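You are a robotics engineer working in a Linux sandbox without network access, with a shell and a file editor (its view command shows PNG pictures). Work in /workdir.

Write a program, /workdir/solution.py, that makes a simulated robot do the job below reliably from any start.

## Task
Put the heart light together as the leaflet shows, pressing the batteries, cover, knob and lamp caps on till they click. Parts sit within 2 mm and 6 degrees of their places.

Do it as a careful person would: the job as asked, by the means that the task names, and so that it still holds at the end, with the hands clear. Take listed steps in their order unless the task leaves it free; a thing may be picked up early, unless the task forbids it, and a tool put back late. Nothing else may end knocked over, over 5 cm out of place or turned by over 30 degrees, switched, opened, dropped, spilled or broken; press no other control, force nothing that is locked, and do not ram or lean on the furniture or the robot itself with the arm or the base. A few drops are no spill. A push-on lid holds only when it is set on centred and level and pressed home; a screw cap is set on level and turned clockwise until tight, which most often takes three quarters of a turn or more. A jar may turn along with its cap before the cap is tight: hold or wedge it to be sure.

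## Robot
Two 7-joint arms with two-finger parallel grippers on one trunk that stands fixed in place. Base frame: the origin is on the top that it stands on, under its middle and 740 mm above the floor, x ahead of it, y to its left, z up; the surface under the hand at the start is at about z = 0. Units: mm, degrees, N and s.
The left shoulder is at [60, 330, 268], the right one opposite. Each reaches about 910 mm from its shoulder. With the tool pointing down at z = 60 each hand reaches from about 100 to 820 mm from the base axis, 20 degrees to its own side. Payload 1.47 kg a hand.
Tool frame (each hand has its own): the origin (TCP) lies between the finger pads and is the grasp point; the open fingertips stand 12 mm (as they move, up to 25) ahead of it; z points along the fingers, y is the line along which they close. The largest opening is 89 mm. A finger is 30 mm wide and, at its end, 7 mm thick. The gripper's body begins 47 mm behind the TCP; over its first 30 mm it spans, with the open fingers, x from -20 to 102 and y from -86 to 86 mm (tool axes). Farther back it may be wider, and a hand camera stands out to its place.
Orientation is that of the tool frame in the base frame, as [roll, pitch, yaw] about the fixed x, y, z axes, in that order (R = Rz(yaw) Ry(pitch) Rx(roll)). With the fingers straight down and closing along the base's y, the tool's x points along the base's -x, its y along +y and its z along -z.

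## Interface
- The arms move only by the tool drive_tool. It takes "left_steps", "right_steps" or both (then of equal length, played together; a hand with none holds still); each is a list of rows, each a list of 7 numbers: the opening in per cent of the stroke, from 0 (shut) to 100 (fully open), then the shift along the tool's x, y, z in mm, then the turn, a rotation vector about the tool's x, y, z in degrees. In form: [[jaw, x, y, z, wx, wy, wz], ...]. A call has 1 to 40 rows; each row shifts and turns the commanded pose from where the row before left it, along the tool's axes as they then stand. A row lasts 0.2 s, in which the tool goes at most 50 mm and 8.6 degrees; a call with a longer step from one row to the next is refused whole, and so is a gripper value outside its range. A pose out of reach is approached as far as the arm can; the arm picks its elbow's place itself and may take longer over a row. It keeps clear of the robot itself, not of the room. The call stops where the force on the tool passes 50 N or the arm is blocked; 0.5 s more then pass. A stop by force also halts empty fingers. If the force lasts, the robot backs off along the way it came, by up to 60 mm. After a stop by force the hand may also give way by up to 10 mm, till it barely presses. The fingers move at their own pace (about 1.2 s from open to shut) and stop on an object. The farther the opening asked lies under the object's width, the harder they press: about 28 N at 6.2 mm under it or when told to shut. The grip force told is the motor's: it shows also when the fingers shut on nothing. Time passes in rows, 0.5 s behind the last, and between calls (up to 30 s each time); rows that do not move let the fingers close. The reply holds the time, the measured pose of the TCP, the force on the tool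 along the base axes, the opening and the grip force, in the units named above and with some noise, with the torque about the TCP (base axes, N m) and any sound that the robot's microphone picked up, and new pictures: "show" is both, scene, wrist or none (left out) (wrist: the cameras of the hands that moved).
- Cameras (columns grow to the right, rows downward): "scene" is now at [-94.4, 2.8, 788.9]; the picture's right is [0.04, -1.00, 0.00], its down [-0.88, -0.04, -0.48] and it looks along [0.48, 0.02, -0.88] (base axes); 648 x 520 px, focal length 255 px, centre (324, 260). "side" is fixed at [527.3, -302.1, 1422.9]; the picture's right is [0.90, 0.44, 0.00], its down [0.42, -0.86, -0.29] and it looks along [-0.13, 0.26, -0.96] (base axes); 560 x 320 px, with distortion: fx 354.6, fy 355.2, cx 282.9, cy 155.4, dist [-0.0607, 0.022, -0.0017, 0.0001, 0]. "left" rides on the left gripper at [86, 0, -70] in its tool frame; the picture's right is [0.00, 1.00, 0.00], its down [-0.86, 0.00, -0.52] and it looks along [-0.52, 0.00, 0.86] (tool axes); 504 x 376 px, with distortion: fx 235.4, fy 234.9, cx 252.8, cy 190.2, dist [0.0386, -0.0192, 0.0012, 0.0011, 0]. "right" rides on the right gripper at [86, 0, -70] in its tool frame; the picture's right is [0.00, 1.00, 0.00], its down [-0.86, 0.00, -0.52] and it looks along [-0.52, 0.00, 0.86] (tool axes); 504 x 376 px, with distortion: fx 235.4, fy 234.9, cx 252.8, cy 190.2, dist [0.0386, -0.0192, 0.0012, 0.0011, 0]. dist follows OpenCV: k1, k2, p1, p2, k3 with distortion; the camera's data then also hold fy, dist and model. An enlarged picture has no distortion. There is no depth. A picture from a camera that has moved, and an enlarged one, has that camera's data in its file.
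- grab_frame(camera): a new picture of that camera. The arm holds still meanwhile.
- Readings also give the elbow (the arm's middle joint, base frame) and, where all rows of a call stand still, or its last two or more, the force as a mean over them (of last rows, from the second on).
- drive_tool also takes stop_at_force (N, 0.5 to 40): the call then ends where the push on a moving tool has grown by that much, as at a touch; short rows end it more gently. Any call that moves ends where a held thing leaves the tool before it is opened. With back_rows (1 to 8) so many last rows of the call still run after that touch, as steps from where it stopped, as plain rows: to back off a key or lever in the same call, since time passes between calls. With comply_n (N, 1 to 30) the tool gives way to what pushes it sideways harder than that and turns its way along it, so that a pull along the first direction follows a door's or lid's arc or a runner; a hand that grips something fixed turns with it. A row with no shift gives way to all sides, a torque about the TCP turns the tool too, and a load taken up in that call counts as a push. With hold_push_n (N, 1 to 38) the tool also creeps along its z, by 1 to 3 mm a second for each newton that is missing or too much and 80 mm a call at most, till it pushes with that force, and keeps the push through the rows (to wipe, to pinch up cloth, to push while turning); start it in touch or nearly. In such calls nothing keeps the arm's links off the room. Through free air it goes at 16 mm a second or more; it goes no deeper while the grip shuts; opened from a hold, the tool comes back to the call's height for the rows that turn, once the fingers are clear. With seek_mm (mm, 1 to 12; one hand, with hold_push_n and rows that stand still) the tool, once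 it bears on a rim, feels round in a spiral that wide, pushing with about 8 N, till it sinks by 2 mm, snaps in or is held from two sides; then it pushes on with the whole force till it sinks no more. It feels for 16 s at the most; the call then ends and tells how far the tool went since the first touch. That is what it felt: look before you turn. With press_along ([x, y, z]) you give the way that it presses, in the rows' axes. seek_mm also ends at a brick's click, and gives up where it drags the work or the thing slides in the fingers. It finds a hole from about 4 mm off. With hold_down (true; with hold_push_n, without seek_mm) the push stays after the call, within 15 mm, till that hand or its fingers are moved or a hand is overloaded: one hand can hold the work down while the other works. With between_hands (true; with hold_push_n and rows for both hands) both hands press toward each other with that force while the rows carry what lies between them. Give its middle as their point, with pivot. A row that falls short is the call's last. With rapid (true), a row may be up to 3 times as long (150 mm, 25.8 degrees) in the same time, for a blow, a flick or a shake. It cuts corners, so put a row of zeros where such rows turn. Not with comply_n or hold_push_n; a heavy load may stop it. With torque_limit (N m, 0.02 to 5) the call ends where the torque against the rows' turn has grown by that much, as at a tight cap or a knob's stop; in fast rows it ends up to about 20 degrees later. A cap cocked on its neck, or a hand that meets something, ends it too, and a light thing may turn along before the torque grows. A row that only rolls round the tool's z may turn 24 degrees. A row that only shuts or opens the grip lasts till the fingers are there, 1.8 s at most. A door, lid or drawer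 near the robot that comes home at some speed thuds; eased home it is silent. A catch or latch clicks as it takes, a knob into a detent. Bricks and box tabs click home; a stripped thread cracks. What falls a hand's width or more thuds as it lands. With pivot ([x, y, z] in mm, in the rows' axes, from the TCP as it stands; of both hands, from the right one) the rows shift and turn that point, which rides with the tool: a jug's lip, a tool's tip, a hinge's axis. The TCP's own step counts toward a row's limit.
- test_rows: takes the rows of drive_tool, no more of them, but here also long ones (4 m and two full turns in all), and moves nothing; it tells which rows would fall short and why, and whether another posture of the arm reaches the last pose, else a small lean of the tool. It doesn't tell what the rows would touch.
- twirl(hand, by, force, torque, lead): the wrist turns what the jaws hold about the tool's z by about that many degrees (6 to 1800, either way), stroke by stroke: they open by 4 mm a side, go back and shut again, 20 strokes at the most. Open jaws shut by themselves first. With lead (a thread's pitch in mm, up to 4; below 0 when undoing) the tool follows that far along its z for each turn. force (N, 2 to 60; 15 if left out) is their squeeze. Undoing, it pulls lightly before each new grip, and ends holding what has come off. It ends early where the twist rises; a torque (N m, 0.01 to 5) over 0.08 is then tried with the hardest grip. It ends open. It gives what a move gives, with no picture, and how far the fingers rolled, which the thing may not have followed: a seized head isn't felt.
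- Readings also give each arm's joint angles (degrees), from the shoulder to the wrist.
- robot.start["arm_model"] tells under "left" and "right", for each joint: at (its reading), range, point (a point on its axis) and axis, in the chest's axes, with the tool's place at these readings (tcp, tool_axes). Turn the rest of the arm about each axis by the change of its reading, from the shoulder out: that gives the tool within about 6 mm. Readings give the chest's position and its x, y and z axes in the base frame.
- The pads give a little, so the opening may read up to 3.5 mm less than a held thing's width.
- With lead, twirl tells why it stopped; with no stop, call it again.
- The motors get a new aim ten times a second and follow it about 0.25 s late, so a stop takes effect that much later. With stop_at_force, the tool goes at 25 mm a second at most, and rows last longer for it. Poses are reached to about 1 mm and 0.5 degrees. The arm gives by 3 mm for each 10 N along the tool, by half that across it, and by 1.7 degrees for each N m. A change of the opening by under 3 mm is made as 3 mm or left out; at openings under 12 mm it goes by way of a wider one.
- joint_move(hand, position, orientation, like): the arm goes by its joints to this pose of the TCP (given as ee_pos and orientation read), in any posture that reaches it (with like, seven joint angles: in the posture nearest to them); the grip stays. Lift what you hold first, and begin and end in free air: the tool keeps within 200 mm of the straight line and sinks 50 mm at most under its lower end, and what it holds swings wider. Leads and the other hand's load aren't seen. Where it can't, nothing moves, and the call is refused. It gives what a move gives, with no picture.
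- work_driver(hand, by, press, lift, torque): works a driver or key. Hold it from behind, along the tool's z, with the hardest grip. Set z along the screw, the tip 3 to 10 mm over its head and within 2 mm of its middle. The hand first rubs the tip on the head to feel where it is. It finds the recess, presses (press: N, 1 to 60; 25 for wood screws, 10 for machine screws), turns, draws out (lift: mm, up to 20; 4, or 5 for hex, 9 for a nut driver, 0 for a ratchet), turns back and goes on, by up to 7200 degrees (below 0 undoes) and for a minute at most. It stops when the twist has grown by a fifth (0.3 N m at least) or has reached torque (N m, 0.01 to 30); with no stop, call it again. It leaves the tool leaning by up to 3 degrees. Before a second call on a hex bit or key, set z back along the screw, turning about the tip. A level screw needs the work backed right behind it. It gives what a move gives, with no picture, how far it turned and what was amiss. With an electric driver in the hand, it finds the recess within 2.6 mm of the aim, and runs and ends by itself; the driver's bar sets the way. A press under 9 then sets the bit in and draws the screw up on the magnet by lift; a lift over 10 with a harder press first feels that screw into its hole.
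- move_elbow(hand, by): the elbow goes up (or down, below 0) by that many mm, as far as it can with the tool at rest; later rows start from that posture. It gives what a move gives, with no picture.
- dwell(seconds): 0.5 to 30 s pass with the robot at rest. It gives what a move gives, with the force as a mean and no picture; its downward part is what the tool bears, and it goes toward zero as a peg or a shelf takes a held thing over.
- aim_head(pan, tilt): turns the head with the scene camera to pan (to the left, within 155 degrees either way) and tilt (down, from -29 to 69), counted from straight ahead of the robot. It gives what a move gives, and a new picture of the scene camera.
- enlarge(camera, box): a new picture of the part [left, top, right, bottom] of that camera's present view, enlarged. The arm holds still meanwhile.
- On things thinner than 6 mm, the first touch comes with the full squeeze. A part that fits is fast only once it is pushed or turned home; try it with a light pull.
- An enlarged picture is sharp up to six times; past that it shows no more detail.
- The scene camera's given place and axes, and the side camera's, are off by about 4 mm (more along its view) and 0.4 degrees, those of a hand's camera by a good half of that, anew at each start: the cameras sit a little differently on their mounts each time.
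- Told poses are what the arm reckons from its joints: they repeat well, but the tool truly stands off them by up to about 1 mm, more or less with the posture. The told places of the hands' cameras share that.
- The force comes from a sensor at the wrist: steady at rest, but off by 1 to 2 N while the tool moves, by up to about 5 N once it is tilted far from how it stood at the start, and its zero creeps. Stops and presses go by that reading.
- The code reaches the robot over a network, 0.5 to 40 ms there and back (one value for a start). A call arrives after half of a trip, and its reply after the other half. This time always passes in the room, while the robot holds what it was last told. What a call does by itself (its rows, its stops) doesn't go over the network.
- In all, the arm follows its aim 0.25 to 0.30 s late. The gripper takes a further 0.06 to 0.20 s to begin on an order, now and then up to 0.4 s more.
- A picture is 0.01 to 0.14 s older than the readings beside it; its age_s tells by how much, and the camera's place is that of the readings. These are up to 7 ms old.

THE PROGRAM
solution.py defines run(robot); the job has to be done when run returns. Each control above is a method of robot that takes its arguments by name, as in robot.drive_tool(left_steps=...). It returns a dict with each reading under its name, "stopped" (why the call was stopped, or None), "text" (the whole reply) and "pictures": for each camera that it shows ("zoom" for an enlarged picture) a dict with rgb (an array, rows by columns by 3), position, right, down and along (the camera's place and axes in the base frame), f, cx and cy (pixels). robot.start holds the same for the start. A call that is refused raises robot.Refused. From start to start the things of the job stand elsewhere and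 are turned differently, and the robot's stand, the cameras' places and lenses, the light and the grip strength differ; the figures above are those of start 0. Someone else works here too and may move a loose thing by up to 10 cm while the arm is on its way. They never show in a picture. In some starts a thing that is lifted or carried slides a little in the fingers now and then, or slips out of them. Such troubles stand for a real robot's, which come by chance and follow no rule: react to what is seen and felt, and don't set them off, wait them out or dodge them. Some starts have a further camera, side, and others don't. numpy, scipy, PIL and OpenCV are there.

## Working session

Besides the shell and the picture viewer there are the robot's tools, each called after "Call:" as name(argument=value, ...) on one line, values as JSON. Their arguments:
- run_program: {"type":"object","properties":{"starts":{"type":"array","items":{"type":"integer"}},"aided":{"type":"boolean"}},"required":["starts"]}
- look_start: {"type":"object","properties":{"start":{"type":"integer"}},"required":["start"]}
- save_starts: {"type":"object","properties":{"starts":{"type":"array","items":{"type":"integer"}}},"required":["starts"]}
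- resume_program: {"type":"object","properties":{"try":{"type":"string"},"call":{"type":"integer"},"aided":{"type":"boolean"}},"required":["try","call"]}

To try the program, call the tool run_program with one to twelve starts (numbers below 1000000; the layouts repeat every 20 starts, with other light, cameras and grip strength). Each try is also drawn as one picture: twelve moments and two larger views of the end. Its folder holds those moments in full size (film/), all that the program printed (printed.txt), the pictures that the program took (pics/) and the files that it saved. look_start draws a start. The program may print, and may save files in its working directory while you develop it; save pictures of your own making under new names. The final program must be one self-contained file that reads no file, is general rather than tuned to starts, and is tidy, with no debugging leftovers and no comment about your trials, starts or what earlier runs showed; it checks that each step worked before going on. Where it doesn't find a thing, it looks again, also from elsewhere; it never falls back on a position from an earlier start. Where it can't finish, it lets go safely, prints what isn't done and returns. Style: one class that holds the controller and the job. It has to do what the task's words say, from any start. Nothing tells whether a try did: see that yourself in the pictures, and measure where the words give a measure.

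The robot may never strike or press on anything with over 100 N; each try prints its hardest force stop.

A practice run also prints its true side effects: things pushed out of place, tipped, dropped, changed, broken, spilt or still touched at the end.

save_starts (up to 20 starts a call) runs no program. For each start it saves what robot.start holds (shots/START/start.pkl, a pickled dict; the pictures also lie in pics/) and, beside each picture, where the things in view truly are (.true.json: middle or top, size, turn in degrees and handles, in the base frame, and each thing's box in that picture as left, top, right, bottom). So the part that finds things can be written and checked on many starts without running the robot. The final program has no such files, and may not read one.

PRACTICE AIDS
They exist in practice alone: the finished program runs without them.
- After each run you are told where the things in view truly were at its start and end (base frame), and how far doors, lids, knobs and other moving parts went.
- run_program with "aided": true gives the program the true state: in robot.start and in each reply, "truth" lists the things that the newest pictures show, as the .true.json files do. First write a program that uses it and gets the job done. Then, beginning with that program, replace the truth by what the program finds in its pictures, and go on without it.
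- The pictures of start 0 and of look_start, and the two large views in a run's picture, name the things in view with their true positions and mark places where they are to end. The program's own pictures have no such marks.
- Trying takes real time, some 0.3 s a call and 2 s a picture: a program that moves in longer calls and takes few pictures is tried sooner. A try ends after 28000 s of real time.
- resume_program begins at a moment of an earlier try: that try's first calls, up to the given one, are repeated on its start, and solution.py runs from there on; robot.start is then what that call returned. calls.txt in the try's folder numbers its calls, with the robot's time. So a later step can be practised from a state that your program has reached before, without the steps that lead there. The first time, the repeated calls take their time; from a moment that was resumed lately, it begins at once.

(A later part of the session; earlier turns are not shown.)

```bash
cd /workdir && sed -n 1,480p main.py
```

```text
"""Puts the heart light together as its leaflet shows.

Parts are found by colour, measured by fitting their outlines to enlarged hand camera pictures,
measured again in the fingers right above their seats, set in by touch and pressed till they click.
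Lengths are in mm, angles in degrees, forces in N; a pose is a 4 x 4 matrix.
"""
import heapq
from itertools import product
from types import SimpleNamespace as Record

import cv2
import numpy as np
from numpy.linalg import inv, norm
from scipy.ndimage import distance_transform_edt, gaussian_filter1d, maximum_filter1d
from scipy.optimize import least_squares
from scipy.spatial.transform import Rotation


# ---------------------------------------------------------------- geometry

def turn(vector):
    return Rotation.from_rotvec(vector, degrees=True).as_matrix()


def turn_of(matrix):
    return Rotation.from_matrix(matrix[:3, :3]).as_rotvec(degrees=True)


def frame(place=(0, 0, 0), axes=np.eye(3)):
    pose = np.eye(4)
    pose[:3, :3], pose[:3, 3] = axes, place
    return pose


def spin(angle):
    return frame(axes=turn([0, 0, angle]))


def raised(pose, by):
    return frame((0, 0, by)) @ pose


def backed(tool, by):
    return tool @ frame((0, 0, -by))


def carry(pose, points):
    return np.asarray(points, float) @ pose[:3, :3].T + pose[:3, 3]


def unit(vectors):
    return vectors / np.maximum(norm(vectors, axis=-1, keepdims=True), 1e-9)


def wrap(angle):
    return (angle + 180) % 360 - 180


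def bearing(vector):
    return np.degrees(np.arctan2(vector[1], vector[0]))


def angle_between(a, b):
    return np.degrees(np.arctan2(norm(np.cross(a, b)), np.dot(a, b)))


def tilt(pose):
    return angle_between(pose[:3, 2], UP)


def distance(a, b):
    return norm(a[:3, 3] - b[:3, 3])


def twist(a, b):
    return norm(turn_of(inv(a) @ b))


def likeness(a, b):
    """1 for poses that are turned alike, falling to about a third at 20 degrees."""
    return np.exp(8 * (np.sum(a[:3, :3] * b[:3, :3]) - 3))


def between(a, b, share):
    return frame(a[:3, 3] + share * (b[:3, 3] - a[:3, 3]), a[:3, :3] @ turn(share * turn_of(inv(a) @ b)))


def axes_from(z, near_x):
    """Axes with that z, and x as near to near_x as can be."""
    y = unit(np.cross(z, np.asarray(near_x) + (1e-4, 2e-4, 3e-4)))
    return np.c_[np.cross(y, z), y, z]


def pointing_down(heading, pitch=0.0):
    """Tool axes with the camera's side toward heading; a positive pitch lowers the camera."""
    return turn([0, 0, heading]) @ turn([0, pitch, 0]) @ np.diag([1.0, -1.0, -1.0])


def lathe(profile, at=(0, 0), sides=24):
    """Corners of a round body from its (radius, height) pairs."""
    a = np.arange(sides) * 2 * np.pi / sides
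    return np.vstack([np.c_[at[0] + r * np.cos(a), at[1] + r * np.sin(a), np.full(sides, z)] for r, z in profile])


def lattice(xs, ys, zs):
    return np.array([[x, y, z] for x in xs for y in ys for z in zs], float)


def rounded_block(xs, ys, zs, radius):
    corners = lattice(xs, ys, zs)
    outward = np.sign(corners - corners.mean(0))
    return np.vstack([corners + radius * outward * (way - 1) for way in unit(lattice((0, 1), (0, 1), (0, 1))[1:])])


def heart_line(offset):
    """The line that runs by offset outside the row of lamps, anticlockwise from the tip."""
    tip = np.radians(np.linspace(-90, -42, 3))
    start = offset * np.c_[np.cos(tip), np.sin(tip)] if offset > 0 else np.array([[0, -offset / 0.669]])
    end = np.degrees(np.arccos(-39.8 / (43.7 + offset))) if offset > 0 else 155
    arc = np.radians(np.linspace(-42, end, 20))
    lobe = (39.8, 31.6) + (43.6 + offset) * np.c_[np.cos(arc), np.sin(arc)]
    half = np.vstack([start + (0, -77.7), lobe] + ([(-0.4 * offset, 49.6 + 0.95 * offset)] if offset < 0 else []))
    whole = np.vstack([half, half[:0:-1] * (-1, 1)])
    return np.c_[whole, np.zeros(len(whole))]


# ---------------------------------------------------------------- the kit
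# The board's x points to the knob's side and its y to the heart's lobes; z = 0 is its underside.

def feature(colour, shapes, solid=True):
    """Something with an outline to look for: convex bodies, or flat loops with the material on their left."""
    return Record(colour=colour, shapes=shapes, solid=solid)


def small_part(form, colour, bodies, grips, **sizes):
    heights = np.vstack(bodies)[:, 2]
    return Record(form=form, colour=colour, bodies=bodies, outline=feature(colour, bodies), grips=grips,
                  foot=-heights.min(), top=heights.max(), **sizes)


def grips_all_round(height, width):
    return [((0, 0, height), heading, width) for heading in range(0, 360, 15)]


def card_heart(colour, width):
    holes = [lathe([(4.9, 0)], lamp, 8)[::-1] for lamp in LAMPS]
    outline = feature(colour, [heart_line(width / 2), heart_line(-width / 2)[::-1]] + holes, solid=False)
    discs = [lathe([(width / 2, -5), (width / 2, 0)], point, 12) for point in heart_line(0)[::2]]
    grips = [((side * x, y, 0), 90 - side * 42 + half_turn, width)
             for x, y in ((60.9, -10), (42, -31), (20, -55.5)) for side in (1, -1) for half_turn in (0, 180)]
    return Record(form='heart', colour=colour, bodies=[np.vstack(pair) for pair in zip(discs, discs[1:] + discs)],
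                  outline=outline, grips=grips, foot=5, top=0, depths=(6, 3.5), entry=20, caught=11, release=3)


def lamp_cap(colour):
    body = lathe([(10.4, -10), (10.4, 1), (9.3, 5.3), (6.4, 8.6), (2.5, 10)])
    return small_part('round', colour, [body], grips_all_round(-2, 21), depths=(4, 1.5), entry=10, caught=5, release=0)


UP = np.array([0.0, 0.0, 1.0])
MAT_TOP, BOARD_TOP, CLOTH_TOP = 6.0, 22.0, 70.0
HALF_OF_LAMPS = [(35.8, -37.94, 'white'), (71.6, 1.8, 'yellow'), (78.54, 51.55, 'white'), (39.77, 75.41, 'yellow')]
LAMPS = {(0, -77.7): 'red', (0, 49.57): 'red', **{(s * x, y): c for s in (1, -1) for x, y, c in HALF_OF_LAMPS}}
BULBS = [lathe([(4, 22), (4, 37), (2.9, 40), (1.4, 42)], lamp, 12) for lamp in LAMPS]
SLAB = rounded_block((-115, 115), (-105, 105), (0, BOARD_TOP), 4.5)
HOLDER = [rounded_block((-26, 26), (-17.3, 28.7), (22, 25), 0.6),
          rounded_block((-26, -23), (-17.3, 28.7), (24, 35), 0.7),
          rounded_block((23, 26), (-17.3, 28.7), (24, 35), 0.7)]
SHAFT = [lathe([(8.05, 24)], sides=6)[:, [1, 0, 2]] + (88, -77.8, 0), lathe([(3, 24), (3, 32), (1.8, 34)], (88, -77.8))]
COVER = [np.vstack([lattice((-29.3, 29.3), (-24.5, 24.5), (-10, 9)), lattice((-27.5, 27.5), (-26.3, 26.3), (-10, 9))]),
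         lathe([(8, 9), (8, 18.5), (6.5, 20)])]
KNOB = lathe([(10.85, -8), (10.85, 4), (9.35, 8)])
BATTERY = lathe([(4.75, -21.55), (5.2, -21.05), (5.2, 21.05), (4.75, 21.55)])[:, [2, 0, 1]]  # its nub is at +x
LEAFLET = np.vstack([lattice((-6, 150), (-220, 220), (0,)), lattice((135, 150), (-220, 220), (280,))])

# grips: the place, the hand's heading and the width there; depths: how far the fingertips reach past that place,
# at best and at least. The other three are heights above the part's seat: where it first meets the board's
# fittings (entry), where it can no longer fall off (caught), and the lowest that the fingers can bring it (release).
KINDS = {
    'battery': small_part('battery', 'orange', [BATTERY], [((0, 0, 0), heading, 10.5) for heading in (0, 180)],
                          depths=(3, 1.8), entry=10, caught=7.5, release=5),
    'red heart': card_heart('red', 34),
    'silver heart': card_heart('white', 24),
    'cover': small_part('cover', 'pink', COVER, grips_all_round(15, 16), depths=(4,), entry=14, caught=6, release=0),
    'knob': small_part('round', 'black', [KNOB], grips_all_round(0, 22), depths=(4, 1.5), entry=10, caught=5, release=0),
    **{colour + ' cap': lamp_cap(colour) for colour in ('red', 'white', 'yellow')},
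}

# The leaflet's steps in their order: each part with its seat on the board.
STEPS = [('battery', (-0.4, 18.7, 30.6)), ('battery', (-0.4, -7.3, 30.6)),
         ('red heart', (0, 0, 27)), ('silver heart', (0, 0, 32)), ('cover', (0, 5.7, 32)), ('knob', (88, -77.8, 32.7))]
STEPS += [(colour + ' cap', (*lamp, 42.7))
          for colour in ('red', 'white', 'yellow') for lamp in LAMPS if LAMPS[lamp] == colour]


def bodies_of(name, pose):
    return [carry(pose, body) for body in KINDS[name].bodies]


def settled(name, pose, up=UP):
    """The same part, turned about its axis of symmetry till its y is level."""
    form = KINDS[name].form
    if form == 'round':
        return frame(pose[:3, 3], axes_from(pose[:3, 2], up))
    if form == 'battery':
        return frame(pose[:3, 3], axes_from(unit(up - pose[:3, 0] * (up @ pose[:3, 0])), pose[:3, 0]))
    return pose


def ways_to_lie(name):
    """Axes from which to start when it isn't known how a part stands."""
    form = KINDS[name].form
    if form == 'round':
        leanings = [(0, 0), (0, 180), *product(range(0, 360, 90), (22,)), *product(range(0, 360, 30), (90,))]
        return [turn([0, 0, heading]) @ turn([0, lean, 0]) for heading, lean in leanings]
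    return [turn([0, 0, heading]) for heading in range(0, 180, 15)] if form == 'cover' else []


# ---------------------------------------------------------------- the robot's shape

SIDES = {'left': 1, 'right': -1}
SHOULDERS = {hand: np.array([60.0, 330.0 * side, 268.0]) for hand, side in SIDES.items()}
COLUMNS = np.array([(60, 330), (60, -330), (0, 0)], float)  # the arms' bases and the head's mast
FULL_OPENING = 88.8
PARKING = (40, 360, 230)  # an idle hand's swing outward, distance from its shoulder and height


def fingertip(opening):
    """How far the fingertips stand ahead of the TCP."""
    return np.sqrt(55 ** 2 - ((opening - 18) / 2) ** 2) - 30


def finger_bodies(opening):
    """Convex bodies that hold all that the hand camera sees of the fingers."""
    tip, pad = fingertip(opening), opening / 2
    one = [lattice((-15.5, 15.5), (pad + 0.2, pad + 7.5), (tip - 42, tip + 2)),
           lattice((-10, 10), (pad + 5, pad + 14.5), (tip - 42, tip - 5)),
           np.vstack([lattice((-20, 20), (pad - 1, pad + 19), (tip - 37,)),
                      lattice((-20, 20), (min(pad - 1, 12), pad + 55), (tip - 66,))])]
    return one + [body * (1, -1, 1) for body in one]


def hand_points(*openings):
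    """Points on the hand's skin as it passes through these openings."""
    half = [lattice((-30, 0, 30), (0, 25, 52), (-47,)), lattice((-38, 0, 38), (0, 52), (-110, -170)),
            lattice((-62,), (0, 20), (-80, -120)), lathe([(48, -240)], sides=8)]
    half += [lattice((x,), (0, 16), (z,)) for x, z in ((75, -75), (86, -68), (98, -61), (105, -73), (112, -85))]
    for opening in openings:
        tip, pad = fingertip(opening), opening / 2
        half += [lattice(np.linspace(-15, 15, 9), pad + np.array([0.5, 3.7, 7]), (tip,)),
                 lattice((-15, 15), (pad, pad + 7), tip - np.array([5, 10, 20, 35])),
                 lattice((-9, -3, 3, 9), (pad + 10, pad + 13.5), (tip - 6,))]
        half += [lattice((-14, 0, 14), (pad + out,), (tip - back,)) for out, back in ((18, 38), (30, 52), (44, 66))]
    points = np.vstack(half)
    return np.vstack([points, points * (1, -1, 1)])


def posture(hand, tool):
    """A quick estimate of how the arm stands for this pose of the tool.

    The wrist's angle is the camera's heading counted from the way the forearm points; its stop lies at 180.
    """
    along = tool[:3, 2]
    lean = unit(np.cross(along, UP)) * angle_between(along, -UP)
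    flange = tool[:3, 3] - 247 * along - SHOULDERS[hand]
    stretch = norm(flange - 76 * unit(flange - along * (flange @ along)))
    forearm = bearing(flange) - 20 * SIDES[hand]
    wrist = wrap(bearing(turn(-lean) @ tool[:3, 0]) - forearm)
    crowding = max(240 - norm(flange[:2] + SHOULDERS[hand][:2] - column) for column in (-SHOULDERS[hand][:2] * (-1, 1), 0))
    strain = (0.3 * norm(lean) + 0.03 * abs(wrist) + 0.3 * max(abs(wrist) - 125, 0) + 0.5 * max(crowding, 0)
              + 0.02 * abs(stretch - 380) + 0.2 * max(stretch - 570, 0) + (0.4 + abs(wrist) / 150) * max(160 - stretch, 0))
    return Record(lean=lean, heading=forearm + wrist, strain=strain, possible=100 < stretch < 635 and abs(wrist) < 160)


def lookout(hand, outward, radius, height):
    """The hand upright with a straight wrist, and the arm swung outward by that angle."""
    swing = spin(SIDES[hand] * outward)
    return frame((*SHOULDERS[hand][:2], height)) @ swing @ frame((radius, 0, 0), pointing_down(0))


def clearance(heights, pose, points):
    placed = carry(pose, points)
    return (placed[:, 2] - heights[map_cells(placed)]).min()


def grasps_of(part):
    """Poses of the hand that would hold a part, each with a cost; lean is the part's angle to the fingers."""
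    kind, up = KINDS[part.name], part.pose[2, :3]
    for place, heading, width in kind.grips:
        ahead, across, _ = turn([0, 0, heading]).T
        slope = abs(90 - angle_between(across, up))
        plumb = np.degrees(np.arctan2(ahead @ up, up[2]))
        leans = [0] if abs(plumb) < 45 else []
        if kind.form in ('round', 'battery'):
            leans += [wrap(plumb + pitch) for pitch in (0, 10, 18, 26, 34, -15, -25, -35, -45, -55)]
        for lean in leans if slope < 32 else ():
            centred = part.pose @ frame(place, pointing_down(heading, lean))
            for shift, depth, room in product((0, 4, -4, 8, -8), kind.depths, (16, 7)):
                cost = 0.4 * slope + abs(shift) + 4 * (kind.depths[0] - depth) - 0.5 * room + 0.1 * abs(place[1])
                yield Record(tool=centred @ frame((shift, 0, depth - fingertip(width))), centred=centred,
                             width=width, opening=width + room, lean=abs(lean), cost=cost)


# ---------------------------------------------------------------- pictures

def pixels(view, points):
    local = (np.asarray(points, float) - view.pose[:3, 3]) @ view.pose[:3, :3]
    return view.centre + view.f * local[..., :2] / np.maximum(local[..., 2:], 1.0)


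def distance_ahead(view, points):
    return (np.asarray(points, float) - view.pose[:3, 3]) @ view.pose[:3, 2]


def sight(view, spots):
    flat = (np.asarray(spots, float) - view.centre) / view.f
    return np.concatenate([flat, np.ones_like(flat[..., :1])], -1) @ view.pose[:3, :3].T


def seen_at_height(view, points, height):
    """Where the lines of sight through these points cross that height."""
    eye = view.pose[:3, 3]
    rays = np.asarray(points, float) - eye
    return eye + rays * (height - eye[2]) / np.minimum(rays[..., 2:], -0.1 * norm(rays, axis=-1, keepdims=True))


def colours_at(view, spots):
    return cv2.remap(view.rgb, np.float32(spots), None, cv2.INTER_LINEAR, borderMode=cv2.BORDER_REPLICATE)


def hull_order(spots):
    return cv2.convexHull(np.float32(spots), clockwise=True, returnPoints=False).ravel()


def covered(spots, corners, margin):
    """Which spots lie within margin of the corners' convex hull."""
    if np.any(spots.min(0) > corners.max(0) + margin) or np.any(spots.max(0) < corners.min(0) - margin):
        return np.zeros(len(spots), bool)
    hull = corners[hull_order(corners)]
    outward = unit(np.roll(hull, -1, 0) - hull)[:, ::-1] * (-1, 1)
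    return (spots @ outward.T - (hull * outward).sum(1)).max(1) < margin


def disc(radius):
    return np.uint8(np.hypot(*np.mgrid[-radius:radius + 1, -radius:radius + 1]) <= radius + 0.45)


def opened(mask, radius):
    return cv2.morphologyEx(np.uint8(mask), cv2.MORPH_OPEN, disc(radius)) > 0


def closed(mask, radius):
    return cv2.morphologyEx(np.uint8(mask), cv2.MORPH_CLOSE, disc(radius)) > 0


def blobs(mask, least):
    """The (row, column) cells of each patch of at least that many cells."""
    count, labels, stats, _ = cv2.connectedComponentsWithStats(np.uint8(mask))
    return [np.argwhere(labels == k) for k in range(1, count) if stats[k, cv2.CC_STAT_AREA] >= least]


def colour_masks(rgb):
    hue, saturation, value = cv2.split(cv2.cvtColor(rgb, cv2.COLOR_RGB2HSV))
    red, green, blue = cv2.split(rgb)
    cool = (np.maximum(green, blue) - red) / (value + 5)
    bluish = (cool > 0.25) & (hue > 190) & (hue < 260)
    return {'red': ((hue > 345) | (hue < 11)) & (saturation > 0.35),
            'orange': (hue >= 11) & (hue < 35) & (saturation > 0.35),
            'yellow': (hue >= 35) & (hue < 68) & (saturation > 0.36),
            'pink': (hue > 295) & (hue <= 345) & (saturation > 0.17),
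            'grey': (saturation < 0.3) & ~((hue > 110) & (hue < 190) & (saturation > 0.16)),
            'table': (cool > 0.16) & (hue > 110) & (hue <= 190),
            'mat': bluish & (hue < 222.5) & (cool > 0.3),
            'navy': bluish & (hue >= 222.5)}


def tint(colour, rgb):
    """A measure that is higher on a thing of that colour than on whatever lies round it."""
    red, green, blue = rgb[..., 0], rgb[..., 1], rgb[..., 2]
    if colour in ('red', 'pink'):
        return red - green
    if colour in ('yellow', 'orange'):
        return 0.7 * (red - blue)
    if colour == 'white':
        return 1.5 * red - 0.8 * np.maximum(green, blue) - 2 * np.maximum(red - green - 10, 0)
    if colour == 'black':
        return 1.5 * red - 2 * np.maximum(green, blue)
    return 1.2 * red + 0.5 * blue - 1.8 * green


def sample_loop(loop, spots, spacing):
    """Evenly spaced points of a closed line, and its outward normals in the picture."""
    sides = np.roll(spots, -1, 0) - spots
    lengths = norm(sides, axis=1) + 1e-9
    ends = np.cumsum(lengths)
    count = int(np.clip(ends[-1] / spacing, 12, 400))
    at = (np.arange(count) + 0.5) * ends[-1] / count
    side = np.searchsorted(ends, at)
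    share = 1 - (ends[side] - at) / lengths[side]
    points = loop[side] + share[:, None] * (np.roll(loop, -1, 0) - loop)[side]
    return points, (sides[side] / lengths[side, None])[:, ::-1] * (-1, 1)


def contour(view, pose, outline):
    """The points of a thing that make its visible outline in this view, and the outline's normals."""
    spacing = max(4.0, view.f / max(distance_ahead(view, pose[:3, 3]), 60))
    drawn = [pixels(view, carry(pose, shape)) for shape in outline.shapes]
    points, normals = [], []
    for shape, spots in zip(outline.shapes, drawn):
        order = hull_order(spots) if outline.solid else slice(None)
        found, outward = sample_loop(shape[order], spots[order], spacing)
        keep = np.ones(len(found), bool)
        if outline.solid:
            at = pixels(view, carry(pose, found))
            for other in drawn:
                if other is not spots:
                    keep &= ~covered(at, other, 0.5)
        points.append(found[keep])
        normals.append(outward[keep])
    points, normals = np.vstack(points), np.vstack(normals)
    placed = carry(pose, points)
    spots, ahead = pixels(view, placed), distance_ahead(view, placed)
    keep = np.all((spots > 4) & (spots < np.array(view.rgb.shape[1::-1]) - 5), 1) & (ahead > 20)
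    for body in view.screens:
        if keep.any():
            keep &= ~(covered(spots, pixels(view, body), 2.0) & (ahead > distance_ahead(view, body).min()))
    return points[keep], normals[keep]


def match_edges(view, pose, outline, reach):
    """Finds the picture's edges within reach of the outline; each gives a plane that its point must lie in."""
    points, normals = contour(view, pose, outline)
    if not len(points):
        return None
    placed = carry(pose, points)
    spots, scale = pixels(view, placed), view.f / distance_ahead(view, placed)
    span = np.maximum(reach * scale, 2.0)[:, None]
    step = np.maximum(span[:, 0] / 14, 0.5)
    offsets = step[:, None] * np.arange(-18, 19)
    along = normals[:, ::-1] * (1, -1)
    grid = spots[:, None] + offsets[..., None] * normals[:, None]
    profile = np.mean([colours_at(view, grid + aside * along[:, None]) for aside in (-1.3, 0, 1.3)], 0)
    fall = -gaussian_filter1d(tint(outline.colour, profile), 1.4, axis=1, order=1)
    if reach <= 1.5:
        change = norm(gaussian_filter1d(profile, 1.4, axis=1, order=1), axis=2)
        fall = np.maximum(np.minimum(fall + 0.5 * change, 4 * fall), 0.25 * change)
    peak = (fall >= np.roll(fall, 1, 1)) & (fall > np.roll(fall, -1, 1)) & (abs(offsets) <= span)
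    score = np.where(peak, fall * (1 - 0.5 * (offsets / span) ** 2), 0)
    rows, best = np.arange(len(points)), np.clip(score.argmax(1), 1, 35)
    before, top, after = (fall[rows, best + k] for k in (-1, 0, 1))
    fraction = np.clip(0.5 * (after - before) / np.maximum(2 * top - before - after, 1e-6), -1, 1)
    edge = spots + (offsets[rows, best] + step * fraction)[:, None] * normals
    planes = unit(np.cross(sight(view, edge), sight(view, edge + along)))
    return dict(points=points, planes=planes, levels=planes @ view.pose[:3, 3],
                trust=np.clip((score[rows, best] - 0.7) / 2, 0, 1), noise=np.hypot(0.13, 0.35 / scale))


def misses(edges, pose):
    return (carry(pose, edges.points) * edges.planes).sum(1) - edges.levels


def fit(views, outlines, guess, slack, reaches=(4, 2, 1, 0.6), axes=np.eye(3)):
    """Moves a thing from guess till its outlines lie on the pictures' edges.

    slack is how far it may be expected to shift along, and turn about, the given axes.
    The result's score is the share of the outline that found its edge.
    """
    pose, edges = guess, None
    pull = np.kron(np.eye(2), axes.T) / np.asarray(slack, float)[:, None]
    for reach in reaches:
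        found = [match_edges(view, pose, outline, reach) for view in views for outline in outlines]
        found = [match for match in found if match]
        if not found:
            return Record(pose=guess, score=0.0, edges=None)
        edges = Record(**{key: np.concatenate([match[key] for match in found]) for key in found[0]})
        for leniency in (0.6, 0.4, 0.25, 0.15):
            miss = misses(edges, pose)
            spread = np.maximum(leniency * reach, 1.5 * edges.noise)
            weight = edges.trust / np.sqrt(1 + (miss / spread) ** 4) / (2 * spread)
            slopes = np.c_[edges.planes, np.radians(np.cross(edges.points @ pose[:3, :3].T, edges.planes))]
```

```bash
cd /workdir && sed -n 480,880p main.py
```

```text
            slopes = np.c_[edges.planes, np.radians(np.cross(edges.points @ pose[:3, :3].T, edges.planes))]
            away = np.r_[pose[:3, 3] - guess[:3, 3], turn_of(pose[:3, :3] @ guess[:3, :3].T)]
            move = np.linalg.lstsq(np.vstack([slopes * weight[:, None], pull]),
                                   -np.r_[miss * weight, pull @ away], rcond=None)[0]
            pose = frame(pose[:3, 3] + move[:3], turn(move[3:]) @ pose[:3, :3])
    score = np.mean(edges.trust / (1 + (misses(edges, pose) / (2 * edges.noise)) ** 4))
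    return Record(pose=pose, score=float(score) * min(1, len(edges.trust) / 20), edges=edges)


def best_of(fits, enough=2.0):
    best = Record(pose=None, score=0.0, edges=None)
    for result in fits:
        if result.score > best.score:
            best = result
        if best.score >= enough:
            break
    return best


# ---------------------------------------------------------------- the table as a map of 1 mm cells

MAP_CORNER, MAP_SHAPE = np.array([-100, -850]), (850, 1700)

# Each small part's patch in a top view: colour, part, radius of its core, least and greatest width and length.
PATCHES = [('red', 'red cap', 6, (14, 28), (16, 30)), ('yellow', 'yellow cap', 6, (14, 28), (16, 30)),
           ('grey', None, 6, (14, 28), (16, 32)), ('orange', 'battery', 3, (6, 16), (30, 54)),
           ('pink', 'cover', 12, (24, 75), (45, 80))]


def map_cells(points):
    cells = np.clip(np.rint(np.asarray(points)[..., :2] - MAP_CORNER), 0, np.array(MAP_SHAPE) - 1).astype(int)
    return cells[..., 0], cells[..., 1]


def draw(image, corner, bodies, value):
    """Fills convex bodies, seen from above, into a map that begins at corner."""
    for body in bodies:
        corners = np.int32(np.rint(16 * (body[:, :2] - corner)))[:, ::-1].copy()
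        cv2.fillConvexPoly(image, cv2.convexHull(corners), float(value), shift=4)
    return image


def top_view(view, height):
    """The picture redrawn on the map's cells, as if all that it shows lay at that height."""
    rows, columns = view.rgb.shape[:2]
    rim = view.pose[:3, 3] + sight(view, lattice((0, columns), (0, rows), (0,))[:, :2])
    xs, ys = map_cells(seen_at_height(view, rim, height))
    window = np.s_[xs.min():xs.max() + 1, ys.min():ys.max() + 1]
    places = np.moveaxis(np.mgrid[window], 0, -1) + MAP_CORNER
    points = np.dstack([places, np.full(places.shape[:2], height)])
    spots = np.float32(np.clip(pixels(view, points), -9, 2000))
    clear = np.zeros((rows, columns), np.uint8)
    clear[3:-3, 3:-3] = 1
    draw(clear, (0, 0), [pixels(view, body)[:, ::-1] for body in view.screens], 0)
    seen = cv2.remap(cv2.erode(clear, disc(2)), spots, None, cv2.INTER_NEAREST) > 0
    seen &= unit(view.pose[:3, 3] - points)[..., 2] > 0.5
    rgb = cv2.GaussianBlur(colours_at(view, spots), (0, 0), 0.7)
    masks = {name: mask & seen for name, mask in colour_masks(rgb).items()}
    return Record(view=view, height=height, window=window, corner=places[0, 0], seen=seen, rgb=rgb, masks=masks)


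def search_shape(top, colour, inside, outside, angles, count):
    """The poses at which that colour best fills the bodies inside and leaves the bodies outside free."""
    small = cv2.resize(np.pad(np.float32(top.masks[colour] - 0.5 * top.seen), 300),
                       None, fx=1 / 3, fy=1 / 3, interpolation=cv2.INTER_AREA)
    half = int(norm(np.vstack(outside)[:, :2], axis=1).max() / 3) + 1
    found = []
    for angle in angles:
        pattern = np.zeros((2 * half + 1, 2 * half + 1), np.float32)
        for bodies, value in ((outside, -1), (inside, 1)):
            draw(pattern, (-half, -half), [carry(spin(angle), body) / 3 for body in bodies], value)
        _, score, _, at = cv2.minMaxLoc(cv2.matchTemplate(small, pattern, cv2.TM_CCORR))
        place = top.corner + 3 * (np.array(at[::-1]) + half) + 1 - 300
        found.append((score, frame((*place, top.height)) @ spin(angle)))
    peaks = [entry for k, entry in enumerate(found) if entry[0] >= max(found[k - 1][0], found[(k + 1) % len(found)][0])]
    return [pose for _, pose in sorted(peaks, key=lambda entry: -entry[0])[:count]]


def hidden_by(top, bodies, margin):
    """The cells of a top view that show these bodies."""
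    shadows = [seen_at_height(top.view, body, top.height) for body in bodies]
    return cv2.dilate(draw(np.zeros(top.seen.shape, np.uint8), top.corner, shadows, 1), disc(margin)) > 0


def spot_leaflet(view):
    """The middle of the leaflet's foot: a pale strip with the table before and beside it."""
    strip = [lattice((0, 12), (-205, 205), (0,))]
    table = [lattice((-14, 0), (-270, 270), (0,))] + [lattice((0, 40), (s * 235, s * 280), (0,)) for s in (1, -1)]
    return search_shape(top_view(view, 0), 'grey', strip, table, range(-30, 31, 2), 1)[0]


def spot_heart(view, name, heights):
    kind = KINDS[name]
    rim = [body.mean(0) + 1.7 * (body - body.mean(0)) for body in kind.bodies]
    colour = 'grey' if kind.colour == 'white' else kind.colour
    guesses = (guess for height in heights
               for guess in search_shape(top_view(view, height), colour, kind.bodies, rim, range(0, 360, 10), 3))
    return best_of((fit([view], [kind.outline], guess, (9, 9, 4, 3, 3, 9), (9, 6, 4, 2, 1)) for guess in guesses), 0.6)


def spot_small_parts(top):
    """Patches of a small part's colour and size that lie on the table, a mat or the board."""
    ground = top.masks['table'] | top.masks['mat'] | top.masks['navy']
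    for colour, name, core, widths, lengths in PATCHES:
        for cells in blobs(opened(closed(top.masks[colour], 2), core), 100):
            middle, sides, angle = cv2.minAreaRect(np.float32(cells))
            place = np.r_[top.corner + middle, top.height]
            slant = 1 / unit(top.view.pose[:3, 3] - place)[2]
            if not (widths[0] < min(sides) < widths[1] * slant and lengths[0] < max(sides) < lengths[1] * slant):
                continue
            rim = cv2.ellipse2Poly(np.int32(middle), np.int32(np.array(sides) * 0.6 + 7), int(angle), 0, 360, 6)
            rim = tuple(np.clip(rim, 0, np.array(ground.shape) - 1).T)
            if ground[rim].mean() < 0.3:
                continue
            pale = top.rgb[tuple(cells.T)][:, 0].mean() > 1.05 * np.median(top.rgb[rim][ground[rim], 1])
            yield Record(name=name or ('white cap' if pale else 'knob'), doubt=0.5 * (ground[rim].mean() < 0.85),
                         pose=frame(place) @ spin(angle + 90 * (sides[1] > sides[0])))


def nub_ahead(views, pose):
    """Above zero if a battery's metal nub is seen at its +x end or missed at the other; else below zero."""
    votes = 0.0
    for view, end in product(views, (1, -1)):
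        facing = unit(view.pose[:3, 3] - carry(pose, (22 * end, 0, 0))) @ pose[:3, 0] * end
        spots = pixels(view, carry(pose, lattice((22 * end,), np.linspace(-1.8, 1.8, 9), np.linspace(-1.8, 1.8, 9))))
        if facing > 0.2 and not any(covered(spots, pixels(view, body), 0).any() for body in view.screens):
            red, _, blue = colours_at(view, spots[None])[0].T
            votes += end * facing * (min(np.mean(blue > 0.62 * red), 0.3) - 0.15)
    return votes


# ---------------------------------------------------------------- the controller and the job

class HeartLight:
    """Works with one hand at a time while the other is parked. A move that goes wrong raises RuntimeError."""

    def __init__(self, robot):
        self.robot = robot
        self.reading = robot.start
        self.hand = 'left'
        self.aims = {hand: self.tool(hand) for hand in SIDES}
        self.openings = dict.fromkeys(SIDES, FULL_OPENING)
        self.cameras = {name: self.camera_data(name) for name in ('scene', *SIDES)}
        self.ground = np.full(MAP_SHAPE, MAT_TOP, np.float32)
        self.board = self.leaflet = self.held = None
        self.loose, self.fitted, self.false_leads, self.bad_grasps = [], [], [], []

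    # ------------------------------------------------------------ the job

    def assemble(self):
        try:
            self.survey()
            for name, seat in STEPS:
                self.do_step(name, seat)
            print('The heart light is put together.')
        except (RuntimeError, self.robot.Refused) as trouble:
            print(f'Stopped: {trouble}. Not fitted:', ', '.join(name for name, _ in STEPS[len(self.fitted):]))
        for last_move in (self.let_go, self.park):
            try:
                last_move()
            except (RuntimeError, self.robot.Refused) as trouble:
                print(f'The hand is not cleared away: {trouble}.')

    def do_step(self, name, seat):
        self.bad_grasps = []
        for _ in range(12):
            try:
                self.pick(self.find(name, seat), seat)
                if self.set_in(seat):
                    self.fitted.append((name, seat))
                    return
                self.set_aside()
            except (RuntimeError, self.robot.Refused) as trouble:
                print(f'{name}: {trouble}; looking again.')
                self.let_go()
                self.look_round()
        raise RuntimeError(f'the {name} could not be fitted')

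    def survey(self):
        for self.hand in SIDES:
            self.unfold()
        view = self.look('scene', lattice((50, 600), (-600, 600), (0,)))
        self.leaflet = spot_leaflet(view)
        view.screens = self.screens('scene')
        self.board = self.find_board(view).pose
        self.scan_table()
        for hand in ('right', 'left'):
            self.use(hand)
            self.calibrate()

    def find(self, name, seat):
        """The loose part of that kind nearest to the seat; if none is known, looks from one place after another."""
        target = self.board @ frame(seat)
        for _ in self.search(name):
            parts = [part for part in self.loose if part.name == name and self.doubt(part) < 2]
            if parts:
                return min(parts, key=lambda part: (self.doubt(part), distance(part.pose, target)))
        self.false_leads = []
        raise RuntimeError('it is nowhere to be seen')

    def doubt(self, part):
        return part.doubt + sum(lead.name == part.name and distance(lead.pose, part.pose) < 20 for lead in self.false_leads)

    def search(self, name):
        """Yields at once, and then after each new look."""
        yield
        for hand in sorted(SIDES, key=lambda other: other != self.hand):
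            self.use(hand)
            places = [lookout(hand, *place, 210) for place in ((0, 310), (50, 320), (10, 480), (-50, 310))]
            for tool in places + self.board_lookouts():
                if self.try_travel([self.above_all(tool)]):
                    self.take_stock(self.look(hand), name)
                    yield
        self.park()
        self.scan_table()
        yield

    def pick(self, part, seat):
        """Measures a part from two sides, takes it and lifts it."""
        views = [self.first_look(part, seat)]
        for _ in range(4):
            self.measure_part(part, views)
            grasp = self.choose_grasp(part, seat)
            ready = backed(grasp.tool, 40)
            self.openings[self.hand] = grasp.opening
            if len(views) > 1 and distance(ready, self.aim) < 12 and twist(ready, self.aim) < 20:
                break
            self.travel(ready)
            views.append(self.look_at(part.name, part.pose))
        self.bad_grasps.append(grasp)
        if not (self.feel([backed(grasp.tool, 26)], 6, 5) and self.feel([grasp.tool], 5, 2.5)):
            if distance(self.tool(), grasp.tool) > 2:
                raise RuntimeError('the fingers met something on their way down')
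        self.grip(grasp.width - 3.5 if KINDS[part.name].form == 'heart' else 0)
        if abs(self.reading[self.hand + '_gripper_width'] - grasp.width) > 2.5:
            self.grip(grasp.opening)
            raise RuntimeError('the fingers did not close on it')
        self.held = Record(name=part.name, grip=inv(self.tool()) @ part.pose, width=grasp.width)
        self.forget(part)
        self.move([raised(self.aim, 25)], 10)
        self.move([self.above_all(self.aim)])

    def first_look(self, part, seat):
        """Takes stock round a part, from beside the way that the hand will come, and returns a close view of it."""
        grasp = self.choose_grasp(part, seat, roughly=True)
        self.openings[self.hand] = grasp.opening
        over = backed(grasp.tool, 130 if KINDS[part.name].form == 'heart' else 75)
        aside = [frame(shift) @ spin(angle) for shift, angle in
                 (((0, 0, 0), 55), ((0, 0, 0), -55), ((0, 65, 0), 0), ((0, -65, 0), 0), ((45, 0, 0), 0))]
        tools = [self.above_all(over @ step) for step in aside]
        if not self.try_travel(sorted(tools[:2], key=lambda tool: posture(self.hand, tool).strain) + tools[2:] + [over]):
            raise RuntimeError('the hand cannot get over it')
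        self.take_stock(self.look(self.hand), part.name)
        for other in self.loose:
            if other.name == part.name and 4 < distance(other.pose, part.pose) < 20:
                part.pose = other.pose
        self.forget(part)
        self.loose.append(part)
        return self.look_at(part.name, part.pose)

    def set_in(self, seat):
        """Fits the held part and checks it; returns False if it first has to be taken another way."""
        name, kind = self.held.name, KINDS[self.held.name]
        for nudge in ((0, 0), (0, 0), (1, 0), (-1, 0), (0, 1), (0, -1)):
            goal = self.line_up(seat)
            if goal is None:
                return False
            goal = goal @ frame((*nudge, 0))
            if self.feel([raised(goal, kind.entry + 4)], 5, 5):
                self.feel([raised(goal, kind.release - 6)], 9, 1)
            if self.tool()[2, 3] - goal[2, 3] < kind.caught:
                break
            self.move([self.above_all(goal)], 10)
        else:
            return False
        clicked = self.heard_click()
        part = self.release()
        if kind.form == 'heart':
            self.bed_heart(part, seat)
        elif not clicked:
            self.press_home(name, seat)
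        self.forget(part)
        return True

    def line_up(self, seat):
        """Measures the board and the held part right above the seat; returns the hand's pose for it, if there is one."""
        for arrived in (False, True, True, True):
            goals = self.seat_poses(self.hand, self.held, seat, self.heights())
            near = [goal for goal in goals
                    if norm(goal[:2, 3] - self.aim[:2, 3]) < 8 and twist(goal, self.aim) < 9]
            if arrived and near:
                return near[0]
            if not any(self.try_travel([self.above_all(goal)], [goal]) for goal in goals[:8]):
                return None
            self.measure_board()
            self.measure_held()
        return None

    def press_home(self, name, seat):
        """Presses on a part's top with the shut fingertips till it clicks."""
        kind = KINDS[name]
        upright = pointing_down(bearing(self.aim[:3, 0]))
        goal = frame(carry(self.board, seat) + (kind.top + fingertip(0)) * UP, upright)
        self.move([raised(goal, kind.caught + 3)], 10)
        self.grip(0)
        clicked = False
        for force in (26, 40):
            self.feel([raised(goal, -0.6 * force)], force, 1)
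            clicked = self.heard_click()
            if clicked or not -3 < self.tool()[2, 3] - goal[2, 3] < kind.caught:
                break
        self.move([raised(goal, 15)], 10)
        if not clicked:
            raise RuntimeError('it did not click')

    def bed_heart(self, part, seat):
        """Checks that a heart lies flat round the lamps, and presses it down where it doesn't."""
        spots = [(side * x, y, 0) for x, y in ((17.9, -57.8), (83, 27), (62.5, 68.7)) for side in (1, -1)]
        for _ in range(5):
            self.travel(raised(self.aim, 150 - self.aim[2, 3]))
            self.measure_part(part, [self.measure_board()])
            faults = carry(part.pose, spots) - carry(self.board @ frame(seat), spots)
            if norm(faults[:, :2], axis=1).max() > 4:
                break
            if faults[:, 2].max() < 1.8:
                return
            goal = raised(frame(carry(self.board @ frame(seat), spots[faults[:, 2].argmax()])), fingertip(0))
            goal[:3, :3] = pointing_down(bearing(goal[:3, 3] - SHOULDERS[self.hand]) - 90 * SIDES[self.hand])
            self.openings[self.hand] = 0
            self.travel(self.above_all(goal))
            self.feel([raised(goal, -5)], 10, 2)
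        raise RuntimeError('it does not lie flat round the lamps')

    def set_aside(self):
        """Stands the held part on free ground, as upright as the hand can get it."""
        self.measure_held()
        goals = self.resting_poses()
        goal = next((goal for goal in goals[:40] if self.try_travel([self.above_all(goal)], [goal])), None)
        if goal is None:
            raise RuntimeError('there is no place to put it down')
        if self.feel([raised(goal, 6)], 5, 5):
            self.feel([raised(goal, -3)], 3, 1)
        self.release()

    def release(self):
        part = Record(name=self.held.name, pose=settled(self.held.name, self.tool() @ self.held.grip), doubt=0)
        self.loose.append(part)
        opening, self.held = self.held.width + 8, None
        self.grip(opening)
        self.move([backed(self.aim, 20)], 7)
        return part

    def let_go(self):
        """Puts down whatever is still held, and lifts the hand clear."""
        self.move([self.above_all(self.aim)], 10)
        if self.held:
            self.set_aside()

    def look_round(self):
        self.try_travel([raised(self.aim, height - self.aim[2, 3]) for height in (190, 140)])
        self.take_stock(self.look(self.hand), STEPS[len(self.fitted)][0])

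    # ------------------------------------------------------------ planning

    def choose_grasp(self, part, seat, roughly=False):
        """The cheapest grasp that is clear and in reach; that hand is put to work.

        A grasp that can't take the part straight to its seat costs more, as the part has to be taken again.
        """
        heights, skins, postures, queue, refusals = self.heights(part), {}, {}, [], 0
        for grasp, hand in product(grasps_of(part), SIDES):
            key = (hand, grasp.centred.tobytes())
            if key not in postures:
                postures[key] = posture(hand, backed(grasp.centred, 20))
                postures[key].strain += 2 * (hand != self.hand) + 0.02 * twist(grasp.tool, self.aims[hand])
                postures[key].strain += 10 * sum(distance(bad.centred, grasp.centred) < 6 and twist(bad.tool, grasp.tool) < 35
                                                 for bad in self.bad_grasps if bad.hand == hand)
            if postures[key].possible:
                detour = 40 + 0.8 * grasp.lean if grasp.lean else 0
                queue.append((grasp.cost + postures[key].strain + detour, len(queue), hand, grasp, bool(detour)))
        heapq.heapify(queue)
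        while queue and refusals < 50:
            cost, number, hand, grasp, final = heapq.heappop(queue)
            if grasp.opening not in skins:
                skins[grasp.opening] = hand_points(grasp.opening, grasp.width)
            if clearance(heights, raised(grasp.tool, 35 * roughly), skins[grasp.opening]) < 0.5:
                continue
            if not final:
                load = Record(name=part.name, grip=inv(grasp.tool) @ part.pose, width=grasp.width)
                goals = self.seat_poses(hand, load, seat, heights)
                cost += min(posture(hand, goals[0]).strain, 30) if goals else 40
                heapq.heappush(queue, (cost, number, hand, grasp, True))
                continue
            self.use(hand)
            if self.can_follow(self.route(backed(grasp.tool, 40)) + [grasp.tool]):
                return Record(**vars(grasp), hand=hand)
            refusals += 1
            queue = [(cost + (other == hand) * (3 + 60 * likeness(grasp.tool, rival.tool)), number, other, rival, final)
                     for cost, number, other, rival, final in queue]
            heapq.heapify(queue)
        self.false_leads.append(part)
```

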